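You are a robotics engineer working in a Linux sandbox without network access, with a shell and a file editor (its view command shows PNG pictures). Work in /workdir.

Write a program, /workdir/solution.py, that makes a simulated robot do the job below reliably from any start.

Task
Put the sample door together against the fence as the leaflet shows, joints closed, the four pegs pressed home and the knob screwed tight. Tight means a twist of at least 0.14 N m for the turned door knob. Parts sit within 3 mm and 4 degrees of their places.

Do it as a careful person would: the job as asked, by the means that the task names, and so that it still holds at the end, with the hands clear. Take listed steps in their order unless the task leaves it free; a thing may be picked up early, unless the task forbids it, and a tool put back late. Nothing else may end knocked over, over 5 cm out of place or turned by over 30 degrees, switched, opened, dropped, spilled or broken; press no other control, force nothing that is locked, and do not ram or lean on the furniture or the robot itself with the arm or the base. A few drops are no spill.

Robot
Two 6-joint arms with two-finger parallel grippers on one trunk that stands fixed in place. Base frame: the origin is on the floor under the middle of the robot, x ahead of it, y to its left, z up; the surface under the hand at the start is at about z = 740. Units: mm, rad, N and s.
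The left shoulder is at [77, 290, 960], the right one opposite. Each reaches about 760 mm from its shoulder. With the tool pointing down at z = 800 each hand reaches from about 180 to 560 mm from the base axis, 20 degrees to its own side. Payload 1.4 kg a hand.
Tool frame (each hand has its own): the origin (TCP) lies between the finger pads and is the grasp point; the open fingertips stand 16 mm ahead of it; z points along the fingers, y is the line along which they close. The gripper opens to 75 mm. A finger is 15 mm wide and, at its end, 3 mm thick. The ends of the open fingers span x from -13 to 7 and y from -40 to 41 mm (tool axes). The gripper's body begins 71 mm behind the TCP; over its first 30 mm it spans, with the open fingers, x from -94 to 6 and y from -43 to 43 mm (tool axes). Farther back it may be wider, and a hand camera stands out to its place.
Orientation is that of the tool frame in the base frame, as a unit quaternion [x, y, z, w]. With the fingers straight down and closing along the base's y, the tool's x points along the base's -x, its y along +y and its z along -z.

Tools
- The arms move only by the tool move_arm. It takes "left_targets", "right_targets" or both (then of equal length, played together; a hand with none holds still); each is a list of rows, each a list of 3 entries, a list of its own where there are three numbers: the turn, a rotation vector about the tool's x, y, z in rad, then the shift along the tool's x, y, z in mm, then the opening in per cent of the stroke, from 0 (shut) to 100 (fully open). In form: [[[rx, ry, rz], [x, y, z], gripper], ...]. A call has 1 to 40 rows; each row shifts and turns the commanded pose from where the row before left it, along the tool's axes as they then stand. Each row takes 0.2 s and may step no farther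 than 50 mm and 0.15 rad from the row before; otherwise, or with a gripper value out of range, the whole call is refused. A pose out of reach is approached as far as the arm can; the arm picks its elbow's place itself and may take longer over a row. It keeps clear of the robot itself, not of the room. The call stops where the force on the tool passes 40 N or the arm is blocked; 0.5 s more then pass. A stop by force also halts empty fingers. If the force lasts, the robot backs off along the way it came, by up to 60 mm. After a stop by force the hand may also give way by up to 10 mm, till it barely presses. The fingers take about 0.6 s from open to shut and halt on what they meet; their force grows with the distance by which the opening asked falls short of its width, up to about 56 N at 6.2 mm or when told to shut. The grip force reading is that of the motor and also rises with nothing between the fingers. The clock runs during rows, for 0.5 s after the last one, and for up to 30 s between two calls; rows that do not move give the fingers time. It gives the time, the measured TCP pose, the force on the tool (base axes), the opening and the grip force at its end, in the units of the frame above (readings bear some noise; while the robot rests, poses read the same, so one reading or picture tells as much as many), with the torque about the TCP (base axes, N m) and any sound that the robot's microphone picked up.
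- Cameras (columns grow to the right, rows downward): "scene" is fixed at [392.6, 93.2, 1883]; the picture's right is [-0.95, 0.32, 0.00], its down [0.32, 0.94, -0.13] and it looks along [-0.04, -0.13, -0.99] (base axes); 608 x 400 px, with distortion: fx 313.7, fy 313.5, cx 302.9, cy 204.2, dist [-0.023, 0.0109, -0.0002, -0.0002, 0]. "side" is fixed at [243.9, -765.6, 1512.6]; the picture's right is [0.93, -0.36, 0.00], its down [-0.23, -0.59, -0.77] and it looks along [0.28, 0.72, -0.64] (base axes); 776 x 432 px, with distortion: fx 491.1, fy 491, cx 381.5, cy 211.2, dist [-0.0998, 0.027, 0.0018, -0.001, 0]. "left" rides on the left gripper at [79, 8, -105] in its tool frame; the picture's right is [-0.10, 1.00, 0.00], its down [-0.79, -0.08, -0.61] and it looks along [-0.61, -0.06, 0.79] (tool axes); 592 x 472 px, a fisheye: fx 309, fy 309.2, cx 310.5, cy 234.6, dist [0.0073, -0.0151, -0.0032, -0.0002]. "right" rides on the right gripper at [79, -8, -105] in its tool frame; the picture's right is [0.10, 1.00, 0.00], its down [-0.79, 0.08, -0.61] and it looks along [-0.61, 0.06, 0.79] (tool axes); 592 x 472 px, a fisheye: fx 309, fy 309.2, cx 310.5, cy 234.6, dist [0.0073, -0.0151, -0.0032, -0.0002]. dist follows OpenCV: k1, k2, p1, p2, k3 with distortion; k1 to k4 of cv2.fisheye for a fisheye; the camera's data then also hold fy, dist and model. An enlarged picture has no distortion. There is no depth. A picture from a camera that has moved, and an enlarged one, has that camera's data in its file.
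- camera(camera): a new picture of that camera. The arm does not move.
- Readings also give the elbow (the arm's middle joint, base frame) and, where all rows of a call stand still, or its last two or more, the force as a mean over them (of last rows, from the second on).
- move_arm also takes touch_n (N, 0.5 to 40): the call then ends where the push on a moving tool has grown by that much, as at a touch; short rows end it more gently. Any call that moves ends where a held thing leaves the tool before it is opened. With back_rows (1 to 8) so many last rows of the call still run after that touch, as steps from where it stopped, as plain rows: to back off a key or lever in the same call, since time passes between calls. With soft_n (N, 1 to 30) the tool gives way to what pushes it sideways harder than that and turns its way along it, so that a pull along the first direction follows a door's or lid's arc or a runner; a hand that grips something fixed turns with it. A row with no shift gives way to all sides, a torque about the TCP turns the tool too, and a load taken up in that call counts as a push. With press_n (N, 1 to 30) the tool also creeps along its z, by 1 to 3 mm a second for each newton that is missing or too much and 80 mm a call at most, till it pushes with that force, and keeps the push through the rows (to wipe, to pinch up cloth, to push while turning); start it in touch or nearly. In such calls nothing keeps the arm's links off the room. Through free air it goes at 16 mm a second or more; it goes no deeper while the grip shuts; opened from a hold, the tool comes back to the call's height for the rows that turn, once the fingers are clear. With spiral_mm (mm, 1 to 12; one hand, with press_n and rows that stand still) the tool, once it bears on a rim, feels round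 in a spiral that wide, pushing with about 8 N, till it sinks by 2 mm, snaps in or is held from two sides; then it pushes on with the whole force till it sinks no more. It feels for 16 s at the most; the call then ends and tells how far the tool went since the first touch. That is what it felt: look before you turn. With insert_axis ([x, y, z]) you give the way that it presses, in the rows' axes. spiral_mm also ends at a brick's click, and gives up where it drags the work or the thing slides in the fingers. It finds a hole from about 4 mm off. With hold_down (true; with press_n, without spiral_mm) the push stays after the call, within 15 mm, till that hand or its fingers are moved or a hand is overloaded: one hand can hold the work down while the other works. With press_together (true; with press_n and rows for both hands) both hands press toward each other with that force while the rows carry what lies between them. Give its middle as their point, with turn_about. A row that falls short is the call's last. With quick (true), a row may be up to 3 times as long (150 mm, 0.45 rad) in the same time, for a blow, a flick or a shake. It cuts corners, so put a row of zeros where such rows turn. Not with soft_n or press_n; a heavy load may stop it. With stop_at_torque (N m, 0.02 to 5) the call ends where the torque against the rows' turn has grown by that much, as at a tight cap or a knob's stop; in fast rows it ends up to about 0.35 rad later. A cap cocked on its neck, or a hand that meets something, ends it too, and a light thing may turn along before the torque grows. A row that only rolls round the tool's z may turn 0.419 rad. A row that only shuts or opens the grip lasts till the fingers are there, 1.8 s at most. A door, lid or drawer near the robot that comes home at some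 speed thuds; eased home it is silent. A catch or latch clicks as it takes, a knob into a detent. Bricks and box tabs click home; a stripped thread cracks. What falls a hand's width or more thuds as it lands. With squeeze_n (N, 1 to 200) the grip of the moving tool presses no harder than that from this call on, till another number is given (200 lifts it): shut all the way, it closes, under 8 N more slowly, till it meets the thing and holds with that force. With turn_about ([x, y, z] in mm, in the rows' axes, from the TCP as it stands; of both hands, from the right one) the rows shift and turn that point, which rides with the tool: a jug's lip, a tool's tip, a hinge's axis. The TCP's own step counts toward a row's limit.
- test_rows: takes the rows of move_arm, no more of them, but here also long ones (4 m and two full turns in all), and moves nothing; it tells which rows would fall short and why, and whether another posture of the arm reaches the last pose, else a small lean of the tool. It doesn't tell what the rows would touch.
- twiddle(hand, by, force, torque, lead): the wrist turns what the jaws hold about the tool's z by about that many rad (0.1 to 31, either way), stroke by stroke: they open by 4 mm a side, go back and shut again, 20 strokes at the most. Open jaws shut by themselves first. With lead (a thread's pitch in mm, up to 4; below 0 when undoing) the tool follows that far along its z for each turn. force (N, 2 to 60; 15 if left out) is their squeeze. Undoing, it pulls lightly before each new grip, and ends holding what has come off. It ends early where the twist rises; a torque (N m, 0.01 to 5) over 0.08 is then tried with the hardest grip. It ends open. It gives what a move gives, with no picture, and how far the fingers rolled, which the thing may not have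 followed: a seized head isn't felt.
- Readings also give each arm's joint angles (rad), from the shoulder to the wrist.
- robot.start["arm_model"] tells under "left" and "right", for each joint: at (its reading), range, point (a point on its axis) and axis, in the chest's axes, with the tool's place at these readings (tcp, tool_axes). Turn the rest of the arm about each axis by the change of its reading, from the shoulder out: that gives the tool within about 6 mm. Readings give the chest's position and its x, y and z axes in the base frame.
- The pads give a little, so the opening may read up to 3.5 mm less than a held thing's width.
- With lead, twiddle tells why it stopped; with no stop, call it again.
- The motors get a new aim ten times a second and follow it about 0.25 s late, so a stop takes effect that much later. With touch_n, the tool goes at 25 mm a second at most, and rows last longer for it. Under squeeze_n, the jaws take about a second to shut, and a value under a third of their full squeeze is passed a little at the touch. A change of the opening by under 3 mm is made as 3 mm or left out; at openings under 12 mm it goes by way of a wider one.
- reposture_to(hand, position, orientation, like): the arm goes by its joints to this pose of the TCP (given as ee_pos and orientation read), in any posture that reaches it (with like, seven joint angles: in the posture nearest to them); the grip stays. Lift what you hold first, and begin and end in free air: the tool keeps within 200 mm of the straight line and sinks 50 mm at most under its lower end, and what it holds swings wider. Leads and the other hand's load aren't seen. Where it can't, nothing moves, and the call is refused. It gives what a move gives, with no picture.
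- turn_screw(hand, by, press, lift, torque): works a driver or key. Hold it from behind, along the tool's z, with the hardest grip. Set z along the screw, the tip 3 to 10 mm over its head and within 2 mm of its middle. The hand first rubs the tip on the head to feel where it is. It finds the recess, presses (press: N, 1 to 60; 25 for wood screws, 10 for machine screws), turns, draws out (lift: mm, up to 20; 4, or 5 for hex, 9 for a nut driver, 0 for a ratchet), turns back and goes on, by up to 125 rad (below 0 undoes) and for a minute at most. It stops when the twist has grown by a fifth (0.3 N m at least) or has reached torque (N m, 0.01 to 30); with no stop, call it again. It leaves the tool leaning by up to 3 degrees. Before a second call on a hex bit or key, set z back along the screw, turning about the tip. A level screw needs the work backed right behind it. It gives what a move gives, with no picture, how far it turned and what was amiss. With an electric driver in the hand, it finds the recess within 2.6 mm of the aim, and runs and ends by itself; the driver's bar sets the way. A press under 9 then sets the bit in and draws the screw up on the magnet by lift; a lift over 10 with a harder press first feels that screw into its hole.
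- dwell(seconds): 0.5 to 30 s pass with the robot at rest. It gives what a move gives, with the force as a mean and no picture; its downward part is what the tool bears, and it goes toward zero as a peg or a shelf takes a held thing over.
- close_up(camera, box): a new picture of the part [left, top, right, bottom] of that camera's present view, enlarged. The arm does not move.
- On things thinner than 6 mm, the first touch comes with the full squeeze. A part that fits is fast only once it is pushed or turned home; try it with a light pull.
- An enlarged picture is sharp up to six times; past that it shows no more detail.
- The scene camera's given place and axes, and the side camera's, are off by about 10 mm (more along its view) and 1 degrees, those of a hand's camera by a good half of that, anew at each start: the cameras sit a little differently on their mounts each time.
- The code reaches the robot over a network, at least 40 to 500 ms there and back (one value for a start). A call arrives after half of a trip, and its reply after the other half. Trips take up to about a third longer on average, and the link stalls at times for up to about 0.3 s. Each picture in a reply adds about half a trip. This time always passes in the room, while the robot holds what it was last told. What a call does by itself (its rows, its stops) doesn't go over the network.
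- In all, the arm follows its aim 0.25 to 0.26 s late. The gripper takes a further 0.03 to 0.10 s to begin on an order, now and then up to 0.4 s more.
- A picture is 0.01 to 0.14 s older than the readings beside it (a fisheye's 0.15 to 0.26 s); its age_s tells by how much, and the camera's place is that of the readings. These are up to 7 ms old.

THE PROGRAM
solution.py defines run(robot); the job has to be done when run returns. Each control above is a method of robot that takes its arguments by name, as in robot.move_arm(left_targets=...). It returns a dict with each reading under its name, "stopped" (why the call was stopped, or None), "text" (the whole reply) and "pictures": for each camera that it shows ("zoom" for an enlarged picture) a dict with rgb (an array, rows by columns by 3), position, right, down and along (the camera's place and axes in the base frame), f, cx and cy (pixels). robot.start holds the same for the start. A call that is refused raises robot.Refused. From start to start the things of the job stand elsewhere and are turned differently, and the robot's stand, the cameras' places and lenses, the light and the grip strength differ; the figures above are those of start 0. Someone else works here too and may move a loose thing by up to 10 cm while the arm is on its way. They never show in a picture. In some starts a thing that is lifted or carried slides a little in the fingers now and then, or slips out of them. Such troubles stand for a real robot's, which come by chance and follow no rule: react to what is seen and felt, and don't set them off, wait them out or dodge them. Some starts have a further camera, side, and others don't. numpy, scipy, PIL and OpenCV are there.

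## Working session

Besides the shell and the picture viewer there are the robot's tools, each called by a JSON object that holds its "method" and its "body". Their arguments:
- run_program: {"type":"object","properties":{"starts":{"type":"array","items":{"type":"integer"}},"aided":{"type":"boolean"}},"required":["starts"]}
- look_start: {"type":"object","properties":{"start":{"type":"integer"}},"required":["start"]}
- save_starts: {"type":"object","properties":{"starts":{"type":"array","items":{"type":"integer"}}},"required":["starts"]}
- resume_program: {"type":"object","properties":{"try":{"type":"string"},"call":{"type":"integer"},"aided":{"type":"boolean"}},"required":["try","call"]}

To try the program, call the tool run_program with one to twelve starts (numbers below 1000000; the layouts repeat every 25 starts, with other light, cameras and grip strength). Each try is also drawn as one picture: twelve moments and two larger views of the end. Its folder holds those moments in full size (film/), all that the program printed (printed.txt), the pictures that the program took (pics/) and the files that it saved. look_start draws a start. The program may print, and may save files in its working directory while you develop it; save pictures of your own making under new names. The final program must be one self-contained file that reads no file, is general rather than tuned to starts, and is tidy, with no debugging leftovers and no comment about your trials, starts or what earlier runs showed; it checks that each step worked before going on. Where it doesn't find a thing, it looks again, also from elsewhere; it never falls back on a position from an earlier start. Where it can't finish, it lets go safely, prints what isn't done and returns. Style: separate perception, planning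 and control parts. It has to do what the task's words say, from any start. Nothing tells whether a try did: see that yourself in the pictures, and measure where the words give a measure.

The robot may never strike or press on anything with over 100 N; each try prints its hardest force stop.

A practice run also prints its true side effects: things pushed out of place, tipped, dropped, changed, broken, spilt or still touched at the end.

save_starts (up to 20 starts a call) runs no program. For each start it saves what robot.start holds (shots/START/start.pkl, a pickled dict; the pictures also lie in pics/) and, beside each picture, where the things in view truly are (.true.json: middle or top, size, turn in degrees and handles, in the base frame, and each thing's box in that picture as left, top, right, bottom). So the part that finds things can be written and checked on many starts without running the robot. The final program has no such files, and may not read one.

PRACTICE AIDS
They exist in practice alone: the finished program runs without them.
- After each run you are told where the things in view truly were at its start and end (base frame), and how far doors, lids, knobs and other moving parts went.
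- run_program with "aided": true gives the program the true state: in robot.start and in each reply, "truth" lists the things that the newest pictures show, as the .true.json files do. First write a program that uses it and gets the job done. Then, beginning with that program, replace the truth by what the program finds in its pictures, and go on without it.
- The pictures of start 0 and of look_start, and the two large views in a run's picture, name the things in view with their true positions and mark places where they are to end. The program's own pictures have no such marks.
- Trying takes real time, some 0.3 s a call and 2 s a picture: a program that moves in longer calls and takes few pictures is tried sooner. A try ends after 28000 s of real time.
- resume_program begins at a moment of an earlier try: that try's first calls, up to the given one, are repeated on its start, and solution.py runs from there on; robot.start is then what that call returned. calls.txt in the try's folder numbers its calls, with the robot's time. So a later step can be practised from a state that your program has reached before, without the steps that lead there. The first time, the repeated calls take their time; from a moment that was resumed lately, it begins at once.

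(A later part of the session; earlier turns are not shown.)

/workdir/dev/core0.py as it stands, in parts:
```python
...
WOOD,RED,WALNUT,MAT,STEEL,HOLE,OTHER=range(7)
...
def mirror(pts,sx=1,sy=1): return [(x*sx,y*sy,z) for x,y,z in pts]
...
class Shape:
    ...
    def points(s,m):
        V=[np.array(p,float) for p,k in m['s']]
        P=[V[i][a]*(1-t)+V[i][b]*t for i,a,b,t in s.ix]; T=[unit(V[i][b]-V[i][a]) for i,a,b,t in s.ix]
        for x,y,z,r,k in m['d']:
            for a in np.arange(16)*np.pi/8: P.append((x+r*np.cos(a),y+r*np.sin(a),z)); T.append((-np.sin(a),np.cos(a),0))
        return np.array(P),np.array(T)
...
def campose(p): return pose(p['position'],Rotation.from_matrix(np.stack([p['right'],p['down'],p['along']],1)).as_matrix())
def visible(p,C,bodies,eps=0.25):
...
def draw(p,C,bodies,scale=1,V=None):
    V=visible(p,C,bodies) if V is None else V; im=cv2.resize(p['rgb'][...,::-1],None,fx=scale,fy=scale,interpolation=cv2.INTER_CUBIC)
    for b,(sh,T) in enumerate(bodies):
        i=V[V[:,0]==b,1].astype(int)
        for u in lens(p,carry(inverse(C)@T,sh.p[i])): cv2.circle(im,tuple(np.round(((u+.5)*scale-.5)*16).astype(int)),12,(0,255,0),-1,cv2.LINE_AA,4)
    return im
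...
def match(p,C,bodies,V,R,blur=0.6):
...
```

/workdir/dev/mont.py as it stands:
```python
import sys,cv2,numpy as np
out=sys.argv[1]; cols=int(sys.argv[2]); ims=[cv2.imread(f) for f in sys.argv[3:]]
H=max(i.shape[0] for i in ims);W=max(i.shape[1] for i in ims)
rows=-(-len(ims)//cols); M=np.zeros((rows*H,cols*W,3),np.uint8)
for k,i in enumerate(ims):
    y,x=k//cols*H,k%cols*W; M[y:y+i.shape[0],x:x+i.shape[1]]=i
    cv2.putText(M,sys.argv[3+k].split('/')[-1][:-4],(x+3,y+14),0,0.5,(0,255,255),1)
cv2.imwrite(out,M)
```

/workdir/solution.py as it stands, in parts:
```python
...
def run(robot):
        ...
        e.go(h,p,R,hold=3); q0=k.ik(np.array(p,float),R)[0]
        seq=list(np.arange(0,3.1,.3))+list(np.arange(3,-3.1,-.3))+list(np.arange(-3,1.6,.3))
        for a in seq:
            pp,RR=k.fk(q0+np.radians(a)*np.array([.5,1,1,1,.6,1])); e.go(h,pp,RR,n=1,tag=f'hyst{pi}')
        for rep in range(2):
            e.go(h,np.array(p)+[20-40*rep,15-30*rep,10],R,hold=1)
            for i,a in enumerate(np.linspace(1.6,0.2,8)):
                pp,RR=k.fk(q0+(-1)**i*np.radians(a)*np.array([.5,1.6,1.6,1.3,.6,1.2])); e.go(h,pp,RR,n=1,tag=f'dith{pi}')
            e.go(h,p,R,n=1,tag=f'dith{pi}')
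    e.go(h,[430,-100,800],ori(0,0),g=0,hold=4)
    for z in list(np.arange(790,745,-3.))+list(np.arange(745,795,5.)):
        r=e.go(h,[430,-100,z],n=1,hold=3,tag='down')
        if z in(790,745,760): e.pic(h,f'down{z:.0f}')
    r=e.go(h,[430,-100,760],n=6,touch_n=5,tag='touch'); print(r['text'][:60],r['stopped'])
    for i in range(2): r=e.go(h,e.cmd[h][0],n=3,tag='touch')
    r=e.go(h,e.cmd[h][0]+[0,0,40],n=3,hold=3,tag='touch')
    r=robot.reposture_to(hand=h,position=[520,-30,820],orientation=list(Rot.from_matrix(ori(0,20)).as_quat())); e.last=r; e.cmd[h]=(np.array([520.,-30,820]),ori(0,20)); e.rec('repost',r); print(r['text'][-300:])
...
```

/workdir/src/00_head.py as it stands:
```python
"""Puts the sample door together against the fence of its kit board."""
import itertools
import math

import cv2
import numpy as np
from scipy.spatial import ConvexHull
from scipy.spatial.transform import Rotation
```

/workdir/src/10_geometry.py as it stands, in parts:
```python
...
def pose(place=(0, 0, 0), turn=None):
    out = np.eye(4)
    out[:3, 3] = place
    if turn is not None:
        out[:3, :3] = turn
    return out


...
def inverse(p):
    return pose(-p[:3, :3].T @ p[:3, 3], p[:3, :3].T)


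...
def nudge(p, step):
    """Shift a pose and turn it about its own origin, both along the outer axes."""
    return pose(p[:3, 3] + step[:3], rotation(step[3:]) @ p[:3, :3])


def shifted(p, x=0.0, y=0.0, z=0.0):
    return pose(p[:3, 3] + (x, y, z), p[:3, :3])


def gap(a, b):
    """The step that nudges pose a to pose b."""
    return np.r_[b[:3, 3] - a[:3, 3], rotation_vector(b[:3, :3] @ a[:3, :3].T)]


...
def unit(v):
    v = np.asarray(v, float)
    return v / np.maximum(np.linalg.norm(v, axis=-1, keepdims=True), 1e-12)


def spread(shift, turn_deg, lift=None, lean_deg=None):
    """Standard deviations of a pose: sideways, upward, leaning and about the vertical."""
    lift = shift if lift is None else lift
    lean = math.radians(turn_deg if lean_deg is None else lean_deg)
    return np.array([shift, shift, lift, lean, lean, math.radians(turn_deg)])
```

{"method": "run_program", "body": {"starts": [11], "aided": true}}

```text
start 11: the program crashed; ended at 53 s after 53 calls; force stops 0; side effects: none; picture: runs/008_start11/film.png
truly, at the start (base frame, mm): tongued stile middle [344.0, -325.0, 771.0], turned 90.0 degrees; tenoned rail middle [500.0, -235.0, 766.0], turned -90.0 degrees; tenoned rail middle [500.0, -310.0, 766.0], turned -90.0 degrees; tongued board middle [350.0, 275.0, 766.0], turned -90.0 degrees; tongued board middle [424.0, 275.0, 766.0], turned -90.0 degrees; tongued board middle [498.0, 275.0, 766.0], turned -90.0 degrees; tongued board middle [572.0, 275.0, 766.0], turned -90.0 degrees; walnut peg middle [465.0, -405.0, 776.0], turned 0.0 degrees; walnut peg middle [503.0, -405.0, 776.0], turned 0.0 degrees; walnut peg middle [541.0, -405.0, 776.0], turned 0.0 degrees; walnut peg middle [579.0, -405.0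, 776.0], turned 0.0 degrees; turned door knob middle [413.0, -386.0, 771.0], turned -163.0 degrees; sample door kit board middle [460.0, -30.0, 755.0], turned -90.0 degrees; grooved stile middle [572.0, -30.0, 766.0], turned -90.0 degrees
truly, at the end (base frame, mm): tongued stile middle [344.0, -325.0, 771.0], turned 90.0 degrees; tenoned rail middle [500.0, -235.0, 766.0], turned -90.0 degrees; tenoned rail middle [500.0, -310.0, 766.0], turned -90.0 degrees; tongued board middle [350.0, 275.0, 766.0], turned -90.0 degrees; tongued board middle [424.0, 275.0, 766.0], turned -90.0 degrees; tongued board middle [498.0, 275.0, 766.0], turned -90.0 degrees; tongued board middle [572.0, 275.0, 766.0], turned -90.0 degrees; walnut peg middle [465.0, -405.0, 776.0], turned 0.0 degrees; walnut peg middle [503.0, -405.0, 776.0], turned 0.0 degrees; walnut peg middle [541.0, -405.0, 776.0], turned 0.0 degrees; walnut peg middle [579.0, -405.0, 776.0], turned 0.0 degrees; turned door knob middle [413.0, -386.0, 771.0], turned -163.0 degrees; sample door kit board middle [460.0, -30.0, 755.0], turned -90.0 degrees; grooved stile middle [572.0, -30.0, 766.0], turned -90.0 degrees; sample door leaflet middle [753.0, -82.0, 873.0], turned -94.0 degrees; blue buffing cloth middle [651.0, 505.0, 758.0], its own corners [[542.0, 476.0, 741.0], [650.0, 502.0, 741.0], [771.0, 572.0, 741.0], [674.0, 441.0, 741.0]], 26% lying open
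Traceback (most recent call last):
  File "solution.py", line 17, in run
    pp,RR=k.fk(q0+(-1)**i*np.radians(a)*np.array([.5,1.6,1.6,1.3,.6,1.2])); e.go(h,pp,RR,n=1,tag=f'dith{pi}')
                                                                            ~~~~^^^^^^^^^^^^^^^^^^^^^^^^^^^^^
  File "/workdir/dev/explib.py", line 33, in go
    r=s.r.move_arm(**{h+'_targets':rows},**kw)
Refused: row 1 steps farther than a row can; nothing moved
```

```bash
cd /workdir; python3 dev/t6.py $(ls -d runs/* | tail -1)
```

```text
Traceback (most recent call last):
  File "/workdir/dev/t6.py", line 6, in <module>
    L=pickle.load(open(sys.argv[1]+'/log.pkl','rb')); h='right'; k=Kin(L[0],h); X={}
                  ~~~~^^^^^^^^^^^^^^^^^^^^^^^^^^^^^
FileNotFoundError: [Errno 2] No such file or directory: 'runs/008_start11/log.pkl'
```

View /tmp/plot.png

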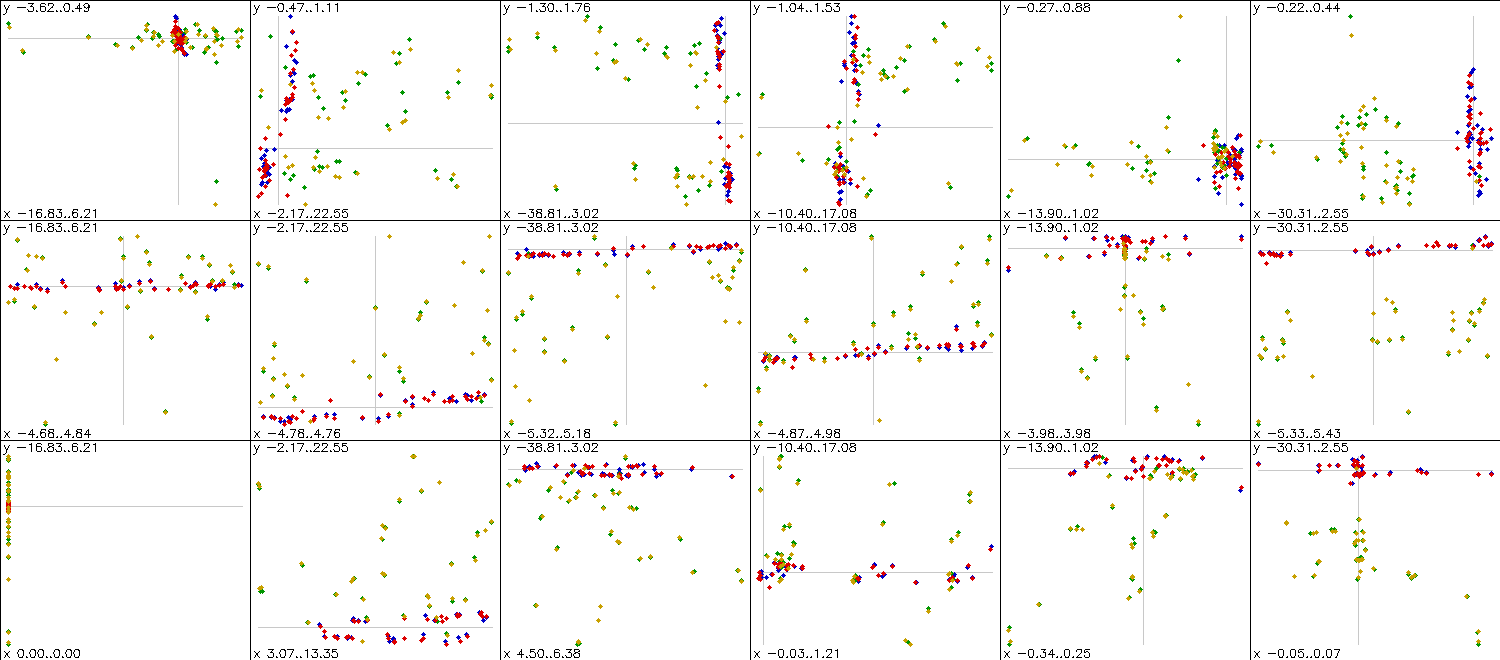

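```bash
cd /workdir; sed -i "s/np.array(\[.5,1.6,1.6,1.3,.6,1.2\])); e.go(h,pp,RR,n=1,/np.array([.5,1.4,-1.4,1.1,.6,1.2])); e.go(h,pp,RR,/" solution.py; sed -i "s/e.go(h,p,R,n=1,tag/e.go(h,p,R,tag/" solution.py
```

```text
(no output)
```

{"method": "run_program", "body": {"starts": [11], "aided": true}}

```text
start 11: the program ran to its end; ended at 223 s after 204 calls; force stops 0; side effects: none; picture: runs/009_start11/film.png
truly, at the start (base frame, mm): tongued stile middle [344.0, -325.0, 771.0], turned 90.0 degrees; tenoned rail middle [500.0, -235.0, 766.0], turned -90.0 degrees; tenoned rail middle [500.0, -310.0, 766.0], turned -90.0 degrees; tongued board middle [350.0, 275.0, 766.0], turned -90.0 degrees; tongued board middle [424.0, 275.0, 766.0], turned -90.0 degrees; tongued board middle [498.0, 275.0, 766.0], turned -90.0 degrees; tongued board middle [572.0, 275.0, 766.0], turned -90.0 degrees; walnut peg middle [465.0, -405.0, 776.0], turned 0.0 degrees; walnut peg middle [503.0, -405.0, 776.0], turned 0.0 degrees; walnut peg middle [541.0, -405.0, 776.0], turned 0.0 degrees; walnut peg middle [579.0, -405.0, 776.0], turned 0.0 degrees; turned door knob middle [413.0, -386.0, 771.0], turned -163.0 degrees; sample door kit board middle [460.0, -30.0, 755.0], turned -90.0 degrees; grooved stile middle [572.0, -30.0, 766.0], turned -90.0 degrees
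truly, at the end (base frame, mm): tongued stile middle [343.0, -325.0, 771.0], turned 90.0 degrees; tenoned rail middle [500.0, -235.0, 766.0], turned -90.0 degrees; tenoned rail middle [500.0, -310.0, 766.0], turned -90.0 degrees; tongued board middle [349.0, 275.0, 766.0], turned -90.0 degrees; tongued board middle [423.0, 275.0, 766.0], turned -90.0 degrees; tongued board middle [497.0, 275.0, 766.0], turned -90.0 degrees; tongued board middle [571.0, 275.0, 766.0], turned -90.0 degrees; walnut peg middle [465.0, -405.0, 776.0], turned 0.0 degrees; walnut peg middle [503.0, -405.0, 776.0], turned 0.0 degrees; walnut peg middle [541.0, -405.0, 776.0], turned 0.0 degrees; walnut peg middle [579.0, -405.0, 776.0], turned 0.0 degrees; turned door knob middle [413.0, -386.0, 771.0], turned -163.0 degrees; sample door kit board middle [460.0, -30.0, 755.0], turned -90.0 degrees; grooved stile middle [558.0, -30.0, 766.0], turned -90.0 degrees; sample door leaflet middle [753.0, -82.0, 873.0], turned -94.0 degrees; blue buffing cloth middle [651.0, 505.0, 758.0], its own corners [[542.0, 476.0, 741.0], [650.0, 502.0, 741.0], [771.0, 572.0, 741.0], [674.0, 441.0, 741.0]], 26% lying open
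t: 181.8
left_ee_pos: [298.3, 331.7, 949.6]
left_orientation None
, -2.7, 0.1]
right_torque: [-0.03, 0.04, 0.02]
right_gripper_width: 0.0
right_gripper_force: 42.8
right_joint angles: [0.546, 1.004, 0.0, 0.925, 0.904, 1.716, 0.497]
right_elbow: [267.0, -174.0, 1101.9]
chest position: [0.2, 0.0, 959.8]
chest axes: [[1.0, 0.0, 0.0], [0.0, 1.0, 0.0], [0.0, 0.0, 1.0]]
```

```bash
cd /workdir; python3 dev/t6.py $(ls -d runs/* | tail -1)
```

```text
down [ 430. -100.  790.] [ 7.5 -2.5 13.6] [ 0.5  1.5  0.8 -0.8 -0.5  0.8] [ 0.2 -0.2  1.4] 
down [ 430. -100.  787.] [ 6.6 -2.5 14.8] [ 0.4  1.6  0.8 -1.  -0.5  0.8] [ 0.6 -0.3  1.5] 
down [ 430. -100.  784.] [ 5.9 -2.6 13.9] [ 0.4  1.5  0.8 -1.2 -0.5  0.7] [ 0.1 -0.1  1.5] 
down [ 430. -100.  781.] [ 6.5 -2.2 13.5] [ 0.4  1.5  0.8 -1.  -0.5  0.7] [ 0.5 -0.4  0.9] 
down [ 430. -100.  778.] [ 6.5 -1.9 13.8] [ 0.4  1.5  0.8 -1.  -0.5  0.7] [ 0.2 -0.5  1.4] 
down [ 430. -100.  775.] [ 6.5 -1.6 14.2] [ 0.3  1.4  1.1 -1.3 -0.4  0.7] [-0.1 -0.2  1.4] 
down [ 430. -100.  772.] [ 6.8 -1.4 14.8] [ 0.3  1.4  1.2 -1.4 -0.4  0.7] [ 0.  -0.4  1.1] 
down [ 430. -100.  769.] [ 6.6 -1.3 15. ] [ 0.3  1.7  0.8 -1.1 -0.5  0.7] [ 0.3 -0.1  1.3] 
down [ 430. -100.  766.] [ 6.3 -1.6 14.8] [ 0.3  1.7  0.7 -1.1 -0.5  0.8] [ 0.3 -0.1  1.4] 
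down [ 430. -100.  763.] [ 6.2 -1.4 14. ] [ 0.3  1.5  0.8 -1.1 -0.4  0.8] [0.1 0.1 1.4] 
down [ 430. -100.  760.] [ 6.5 -1.2 13.7] [ 0.3  1.5  0.7 -1.  -0.5  0.7] [ 0.2 -0.2  1.2] 
down [ 430. -100.  757.] [ 6.9 -0.9 16.1] [ 0.3  1.7  1.  -1.4 -0.5  0.7] [ 0.3 -0.6  4.8] 
down [ 430. -100.  754.] [ 6.9 -0.9 18.9] [ 0.3  2.   1.1 -1.8 -0.5  0.7] [ 0.  -1.   6.5] 
down [ 430. -100.  751.] [ 7.  -1.1 21.7] [ 0.3  2.4  1.1 -2.1 -0.4  0.7] [ 0.6 -0.5  7.9] 
down [ 430. -100.  748.] [ 6.9 -0.9 24.6] [ 0.3  2.7  1.2 -2.6 -0.4  0.7] [ 0.1 -1.1  8.5] 
down [ 430. -100.  745.] [ 7.1 -1.2 27.4] [ 0.3  3.1  1.2 -3.  -0.4  0.7] [ 0.2 -0.9  9.9] 
down [ 430. -100.  750.] [ 7.  -1.1 22.7] [ 0.3  2.5  1.1 -2.3 -0.4  0.7] [-0.4 -1.3  9.1] 
down [ 430. -100.  755.] [ 7.  -1.1 17.9] [ 0.3  2.   1.  -1.6 -0.4  0.7] [ 0.1 -0.7  7.3] 
down [ 430. -100.  760.] [ 7.  -1.1 13.3] [ 0.3  1.4  0.8 -0.9 -0.4  0.7] [ 1.  -0.3  5.3] 
down [ 430. -100.  765.] [ 6.9 -1.2  8.6] [ 0.3  1.   0.5 -0.2 -0.4  0.7] [ 1.4 -0.5  3.6] 
down [ 430. -100.  770.] [ 6.7 -1.3  3.8] [ 0.3  0.5  0.2  0.6 -0.4  0.7] [ 1.9 -0.1  1.7] 
down [ 430. -100.  775.] [ 4.4 -2.1 -0.7] [ 0.3 -0.1  0.1  0.6 -0.4  0.6] [0.1 0.  0.1] 
down [ 430. -100.  780.] [ 2.2 -3.2 -5. ] [ 0.3 -0.5 -0.3  0.9 -0.5  0.6] [ 1.   0.1 -0.5] 
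down [ 430. -100.  785.] [-1.8 -5.  -9. ] [ 0.3 -0.9 -0.6  0.6 -0.5  0.7] [-0.3 -0.5 -0.9] 
down [ 430. -100.  790.] [ -4.7  -6.1 -13. ] [ 0.2 -1.5 -0.7  0.4 -0.4  0.7] [-0.4 -0.2 -1.1] 
touch [ 430. -100.  760.] [ 6.  -1.  13.7] [ 0.2  1.5  0.7 -1.1 -0.4  0.6] [ 1.4 -0.5  0.8] 
touch [ 430. -100.  760.] [ 6.2 -0.8 13.5] [ 0.3  1.5  0.7 -1.  -0.3  0.6] [0.5 0.1 1.5] 
touch [ 430. -100.  760.] [ 6.1 -0.9 13.3] [ 0.3  1.5  0.7 -0.9 -0.3  0.7] [0.5 0.1 1.2] 
touch [ 430. -100.  800.] [ -7.2  -7.4 -16.8] [ 0.3 -1.6 -1.4  0.9 -0.4  0.7] [-0.1 -0.4 -1.9] 
repost [520. -30. 820.] [-5.1  2.4 10.8] [ 0.   2.1 -1.6 -0.1  2.   1.3] [-5.3 -2.7  0.1] 
repost [520. -30. 820.] [-4.3  0.2  6.7] [ 0.   1.6 -1.5  0.   1.1  1. ] [-4.6 -3.1 -0.2] 
repost [525. -30. 786.] [-3.3  3.   9.5] [-0.3  1.3 -0.3 -0.7  0.8  0.7] [-1.9 -1.2  0.7] 
push [530. -30. 784.] [-3.2  5.2  9. ] [-0.5  1.6 -1.2  0.2  0.6  0.3] [-5.6 -2.8  0.2] 
push [535. -30. 784.] [-0.3  5.9 10.1] [-0.4  1.7 -1.3  0.9  0.6  0.1] [-5.8 -3.   0.4] 
push [540. -30. 784.] [-1.1  6.9 10.4] [-0.5  1.9 -1.6  1.1  0.4 -0.1] [-5.9 -3.3  0.1] 
push [545. -30. 784.] [-0.1  6.4 10.8] [-0.4  1.8 -1.3  0.9  0.4 -0.4] [-6.4 -3.3  0.1] 
push [550. -30. 784.] [ 0.1  6.3 10.1] [-0.4  2.1 -2.1  1.4  0.3 -0.6] [-5.9 -2.9  0.1] 
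push [555. -30. 784.] [0.  6.6 9.9] [-0.4  2.1 -2.2  1.4  0.4 -0.6] [-5.9 -3.2  0.3] 
push [560. -30. 784.] [ 0.2  6.8 11.1] [-0.5  4.9 -7.7  4.2  0.1 -0.7] [-4.  -1.9  0.7] 
push [565. -30. 784.] [-3.5  6.6 11.6] [ -0.7   6.5 -10.7   5.7   0.   -0.8] [-3.8 -1.3  0.7] 
push [570. -30. 784.] [-7.6  6.3 11. ] [-0.9  4.9 -7.4  4.1 -0.1 -1. ] [-2.6 -1.1  1.4] 
push [575. -30. 784.] [-12.9   5.8  10.8] [-1.1  1.3 -0.   0.  -0.  -1.3] [-2.6 -1.5  0.8] 
push [580. -30. 784.] [-16.9   5.3  11.1] [-1.2  1.4  0.   0.1 -0.2 -1.3] [-2.8 -0.7  0.6] 
push [585. -30. 784.] [-20.7   4.8  10. ] [-1.4  1.3  0.   0.1 -0.2 -1.4] [-2.3 -0.4  0.2] 
push [590. -30. 784.] [-25.4   4.2  10.2] [-1.5  1.4 -0.   0.  -0.3 -1.6] [-1.6  0.2  0.1] 
push [595. -30. 784.] [-30.2   3.1  10.3] [-1.6  1.5 -0.  -0.1 -0.3 -1.7] [-1.9 -0.4  0.8] 
push [595. -30. 784.] [-30.1   2.5  10.1] [-1.6  1.4  0.  -0.4 -0.4 -1.8] [-1.4 -0.2  0.8] 
push [585. -30. 784.] [-26.    0.8   9. ] [-1.2  1.3  0.   0.  -0.1 -1.4] [3.9 2.1 4.3] 
push [575. -30. 784.] [-18.2   2.    9.2] [ -1.   23.6 -45.8  25.4  -0.1  -1. ] [5.9 3.1 4.2] 
push [565. -30. 784.] [-13.    0.7   9.1] [ -0.7  15.7 -29.9  18.    0.   -0.5] [6.  2.9 3. ] 
push [555. -30. 784.] [-16.   -0.1   8.3] [ -0.9  13.1 -24.6  14.6  -0.4  -0.4] [4.7 2.4 3.6] 
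push [545. -30. 784.] [-30.7  -4.3  -3.4] [ -1.3  10.  -20.4  10.2  -0.2  -0.6] [3.5 2.2 2.2] 
push [535. -30. 784.] [-27.1  -7.1  -8.3] [ -0.9   7.8 -17.1   9.1  -0.2  -0.5] [5.3 2.3 1. ] 
```

View /tmp/plot.png

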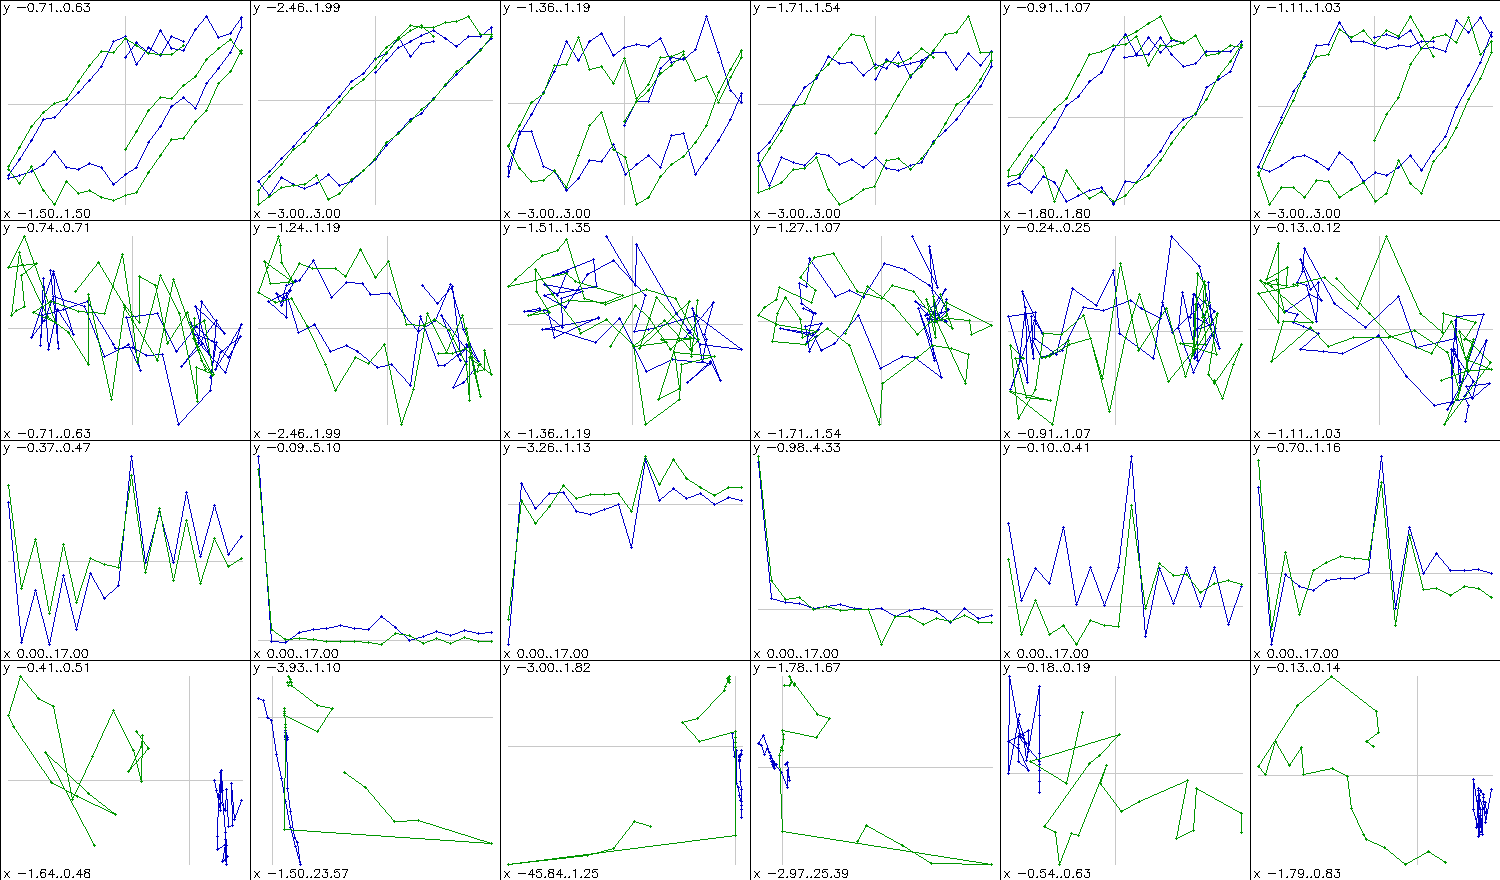

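```bash
cd /workdir
cat > dev/t7.py <<'E'
import sys,pickle; sys.path.insert(0,'dev')
from core0 import *
np.set_printoptions(precision=1,suppress=True,linewidth=200)
L=pickle.load(open('runs/007_start11/log.pkl','rb'))
P={d['tag'][4:]:(list(d['pics'].values())[0],d['state']) for d in L if d['tag'].startswith('pic_fing')}
ims=[]
for g in(100,0):
    p,st=P[f'fing_right_{g}']; im=np.clip((p['rgb'][180:,80:560,::-1]/255.)**.7*255*1.7,0,255).astype(np.uint8); im=cv2.resize(im,None,fx=1.6,fy=1.6,interpolation=cv2.INTER_CUBIC); ims.append(im)
cv2.imwrite('/tmp/m1.png',np.hstack(ims))
def ray(p,u):
    x,y=(u[0]-p['cx'])/p['f'],(u[1]-p['cy'])/p['f']
    if p.get('model'): th=np.hypot(x,y); return np.array([np.sin(th)*x/th,np.sin(th)*y/th,np.cos(th)])
    return unit([x,y,1])
def tri(a,ua,b,ub,s):
    A=np.zeros((3,3));y=np.zeros(3)
    for k,u in((a,ua),(b,ub)):
        p,st=P[k]; T=pose(st['right_ee_pos'],Rotation.from_quat(st['right_orientation']).as_matrix()); C=inverse(T)@campose(p); d=C[:3,:3]@ray(p,u); o=C[:3,3]-[0,s*st['right_gripper_width']/2,0]
        N=np.eye(3)-np.outer(d,d); A+=N; y+=N@o
    return np.linalg.solve(A,y),C[:3,3]
print(tri('fing_right_100_z',(98,223),'fing_right_0_z',(295,238),-1),tri('fing_right_100_z',(490,253),'fing_right_0_z',(303,238),1))
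print(tri('fing_right_100_z',(27,312),'fing_right_0_z',(263,328),-1))
E
python3 dev/t7.py
```

```text
(array([4.1, 4. , 6.2]), array([  79.8,   -8. , -105.6])) (array([4.5, 5.5, 6.2]), array([  79.8,   -8. , -105.6]))
(array([  4.2,  -2. , -20.8]), array([  79.8,   -8. , -105.6]))
```

View /tmp/m1.png

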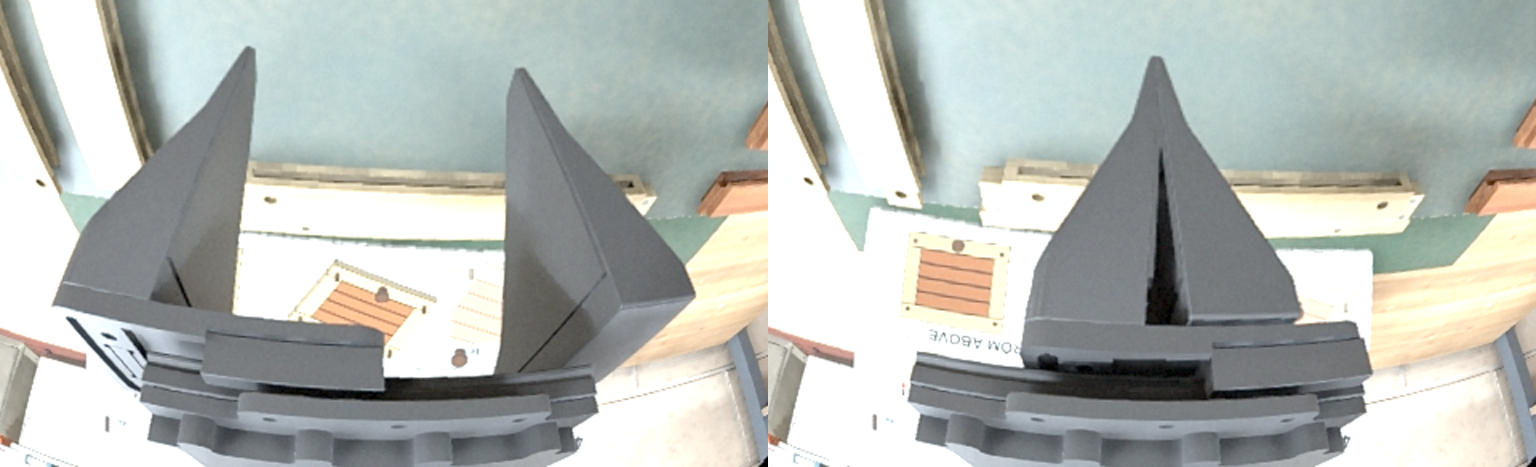

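```bash
cd /workdir; cat > dev/finger.py <<'E'
import sys,pickle; sys.path.insert(0,'dev')
import core0
from core0 import *
core0.gmask=lambda p: np.zeros(p['rgb'].shape[:2],np.uint8)
np.set_printoptions(precision=2,suppress=True,linewidth=200)
D=dict(xa=-4,x0=6,t0=2,zk=-11,xb=-18,t1=6.5,zc=-58,xc=-42,t2=29,x2=6.5,yb=0,y0=0,yk=0)
def fm(d,s):
    g=type('o',(),d)
    k=[(x,y,g.zk) for x in(g.xb,6.5) for y in(g.yk,g.t1)]
    A=[(x,y,16) for x in(g.xa,g.x0) for y in(g.y0,g.t0)]+k; B=k+[(x,y,g.zc) for x in(g.xc,g.x2) for y in(g.yb,g.t2)]
    return dict(s=[(mirror(A,1,s),OTHER-1),(mirror(B,1,s),OTHER-1)],d=[])
views=[];mounts=[]
for run in('007_start11','007_start36'):
    L=pickle.load(open(f'runs/{run}/log.pkl','rb'))
    for h in('right','left'):
        for d in L:
            if d['tag'].startswith('pic_fing_'+h):
                p=list(d['pics'].values())[0]; st=d['state']; views.append((p,st[h+'_gripper_width'],len(mounts)))
        T=pose(st[h+'_ee_pos'],Rotation.from_quat(st[h+'_orientation']).as_matrix()); mounts.append(inverse(T)@campose(p))
M0=list(mounts); mounts=[shifted(m,*o) for m,o in zip(mounts,[(2,-4.7,9),(-6,3.2,3),(3,2.6,9),(4,-.6,-1)][:1]+[(3,2.6,9),(-7,3.2,3),(3,-.6,-1)])]
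names=list(D); nd=len(names)
for rnd,R in enumerate((12,9,7,5,4,3,2,2,1.5,1.5)):
    S={s:Shape(fm(D,s),1.) for s in(-1,1)}
    dP={s:np.array([(S[s].points(fm({**D,n:D[n]+.01},s))[0]-S[s].p)/.01 for n in names]) for s in S}
    N=nd+24; As=[];offs=[];sc=[]
    for p,w,mi in views:
        C=mounts[mi]; B=[(S[s],pose((0,s*w/2,0))) for s in(-1,1)]; Rr=R*(1 if p.get('model') else 2.5)
        V=visible(p,C,B); V=V[V[:,2]!=V[:,3]]; P,g,off,ok=match(p,C,B,V,Rr); ok&=P[:,2]>-55; V,P,g,off=V[ok],P[ok],g[ok],off[ok]
        A=np.zeros((len(V),N)); A[:,nd+6*mi:][:,:6]=-np.hstack([g,np.cross(P-C[:3,3],g)])
        for b,s in enumerate((-1,1)):
            m=V[:,0]==b; A[m,:nd]=np.einsum('jni,ni->nj',dP[s][:,V[m,1].astype(int)],g[m])
        As.append(A);offs.append(off);sc.append(np.full(len(off),Rr/3))
    A=np.vstack(As);off=np.concatenate(offs);sc=np.concatenate(sc)
    sig=np.r_[np.full(nd,3.),np.tile(spread(10,.6),4)]; pri=np.r_[np.zeros(nd),np.concatenate([gap(a,b) for a,b in zip(M0,mounts)])]; x=np.zeros(N)
    for it in range(8):
        r=off-A@x; w=1/(1+(r/sc)**2)**2/4; H=A.T@(A*w[:,None])+np.diag(sig**-2.); x=np.linalg.solve(H,A.T@(w*off)-pri/sig**2)
    for j,n in enumerate(names): D[n]+=x[j]
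    mounts=[nudge(m,x[nd+6*i:][:6]) for i,m in enumerate(mounts)]
print(np.median(np.abs(r)),{k:round(float(v),2) for k,v in D.items()})
for a,b in zip(M0,mounts): g=gap(a,b); print(g[:3],np.degrees(g[3:]))
ims=[]
for p,w,mi in(views[1],views[11],views[20]):
    p=dict(p,rgb=np.clip(p['rgb']*1.8,0,255).astype(np.uint8)); ims.append(draw(p,mounts[mi],[(S[s],pose((0,s*w/2,0))) for s in(-1,1)])[:472])
cv2.imwrite('/tmp/m1.png',np.hstack(ims))
E
python3 dev/finger.py
```

```text
0.5397390585909527 {'xa': -7.86, 'x0': 5.26, 't0': 1.77, 'zk': -11.44, 'xb': -33.54, 't1': 6.2, 'zc': -51.94, 'xc': -62.84, 't2': 21.4, 'x2': 9.69, 'yb': 2.5, 'y0': -0.56, 'yk': 0.87}
[ 1.72 -1.89  9.9 ] [ 0.62 -0.35  0.99]
[3.06 1.54 8.51] [-0.25 -0.83 -1.02]
[-6.09  4.54  4.4 ] [ 0.37 -0.82  0.17]
[ 4.83 -2.86 -7.85] [-0.58 -1.06 -0.53]
```

View /tmp/m1.png

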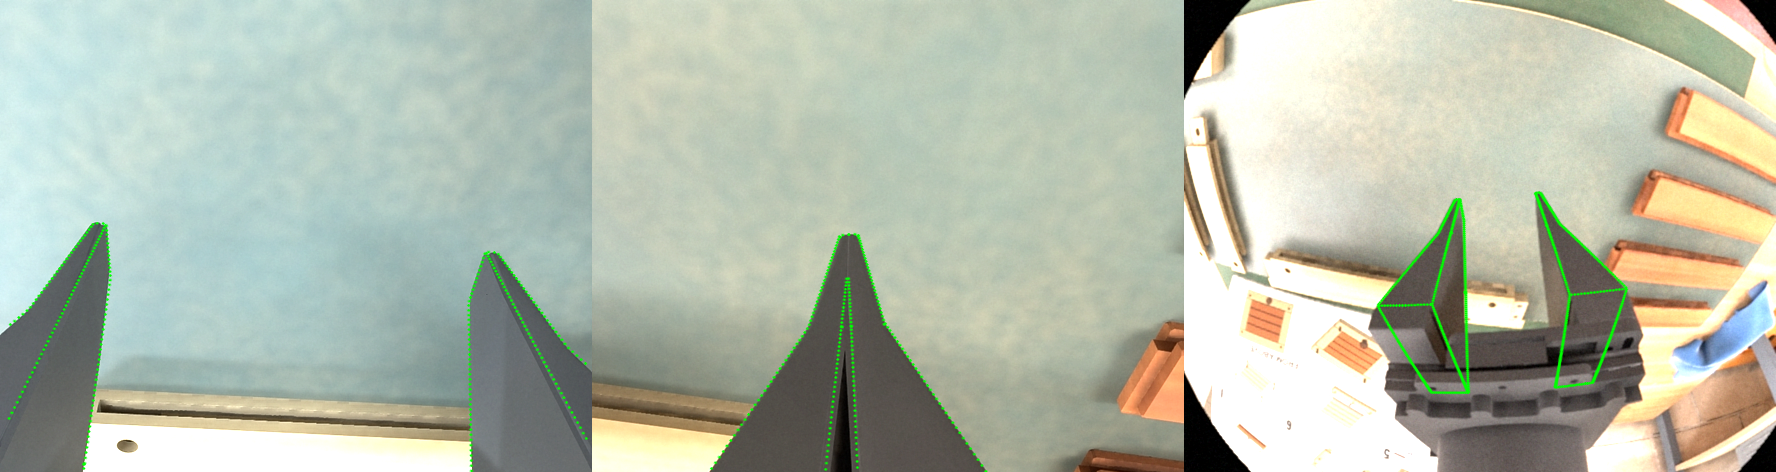

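```bash
cd /workdir; ls; ls dev src runs; cat src/00_head.py src/10_geometry.py
```

```text
dev
pics
runs
shots
showtruth.py
showtruth2.py
solution.py
src
start0
truth.txt
dev:
__pycache__
bundle.py
core0.py
explib.py
finger.py
kin.py
mont.py
ortho.py
plot.py
t1.py
t2.py
t3.py
t4.py
t5.py
t6.py
t7.py

runs:
002_start1
004_start0
005_start11
006_start11
007_start11
007_start36
008_start11
009_start11

src:
00_head.py
10_geometry.py
"""Puts the sample door together against the fence of its kit board."""
import itertools
import math

import cv2
import numpy as np
from scipy.spatial import ConvexHull
from scipy.spatial.transform import Rotation

# ----------------------------------------------------------------------------
# Geometry (mm, rad; a pose is a 4 x 4 matrix)
# ----------------------------------------------------------------------------

def rotation(vector):
    return Rotation.from_rotvec(np.array(vector, float)).as_matrix()


def rotation_vector(matrix):
    return Rotation.from_matrix(matrix).as_rotvec()


def pose(place=(0, 0, 0), turn=None):
    out = np.eye(4)
    out[:3, 3] = place
    if turn is not None:
        out[:3, :3] = turn
    return out


def flat(x, y, yaw=0.0, z=0.0):
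    """A level pose."""
    return pose((x, y, z), rotation((0, 0, yaw)))


def inverse(p):
    return pose(-p[:3, :3].T @ p[:3, 3], p[:3, :3].T)


def carry(p, points):
    return np.asarray(points, float) @ p[:3, :3].T + p[:3, 3]


def nudge(p, step):
    """Shift a pose and turn it about its own origin, both along the outer axes."""
    return pose(p[:3, 3] + step[:3], rotation(step[3:]) @ p[:3, :3])


def shifted(p, x=0.0, y=0.0, z=0.0):
    return pose(p[:3, 3] + (x, y, z), p[:3, :3])


def gap(a, b):
    """The step that nudges pose a to pose b."""
    return np.r_[b[:3, 3] - a[:3, 3], rotation_vector(b[:3, :3] @ a[:3, :3].T)]


def yaw_of(p):
    return math.atan2(p[1, 0] - p[0, 1], p[0, 0] + p[1, 1])


def lean_of(p):
    return math.acos(np.clip(p[2, 2], -1, 1))


def wrap(angle):
    return (angle + math.pi) % (2 * math.pi) - math.pi


def unit(v):
    v = np.asarray(v, float)
    return v / np.maximum(np.linalg.norm(v, axis=-1, keepdims=True), 1e-12)


def spread(shift, turn_deg, lift=None, lean_deg=None):
    """Standard deviations of a pose: sideways, upward, leaning and about the vertical."""
    lift = shift if lift is None else lift
    lean = math.radians(turn_deg if lean_deg is None else lean_deg)
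    return np.array([shift, shift, lift, lean, lean, math.radians(turn_deg)])
```

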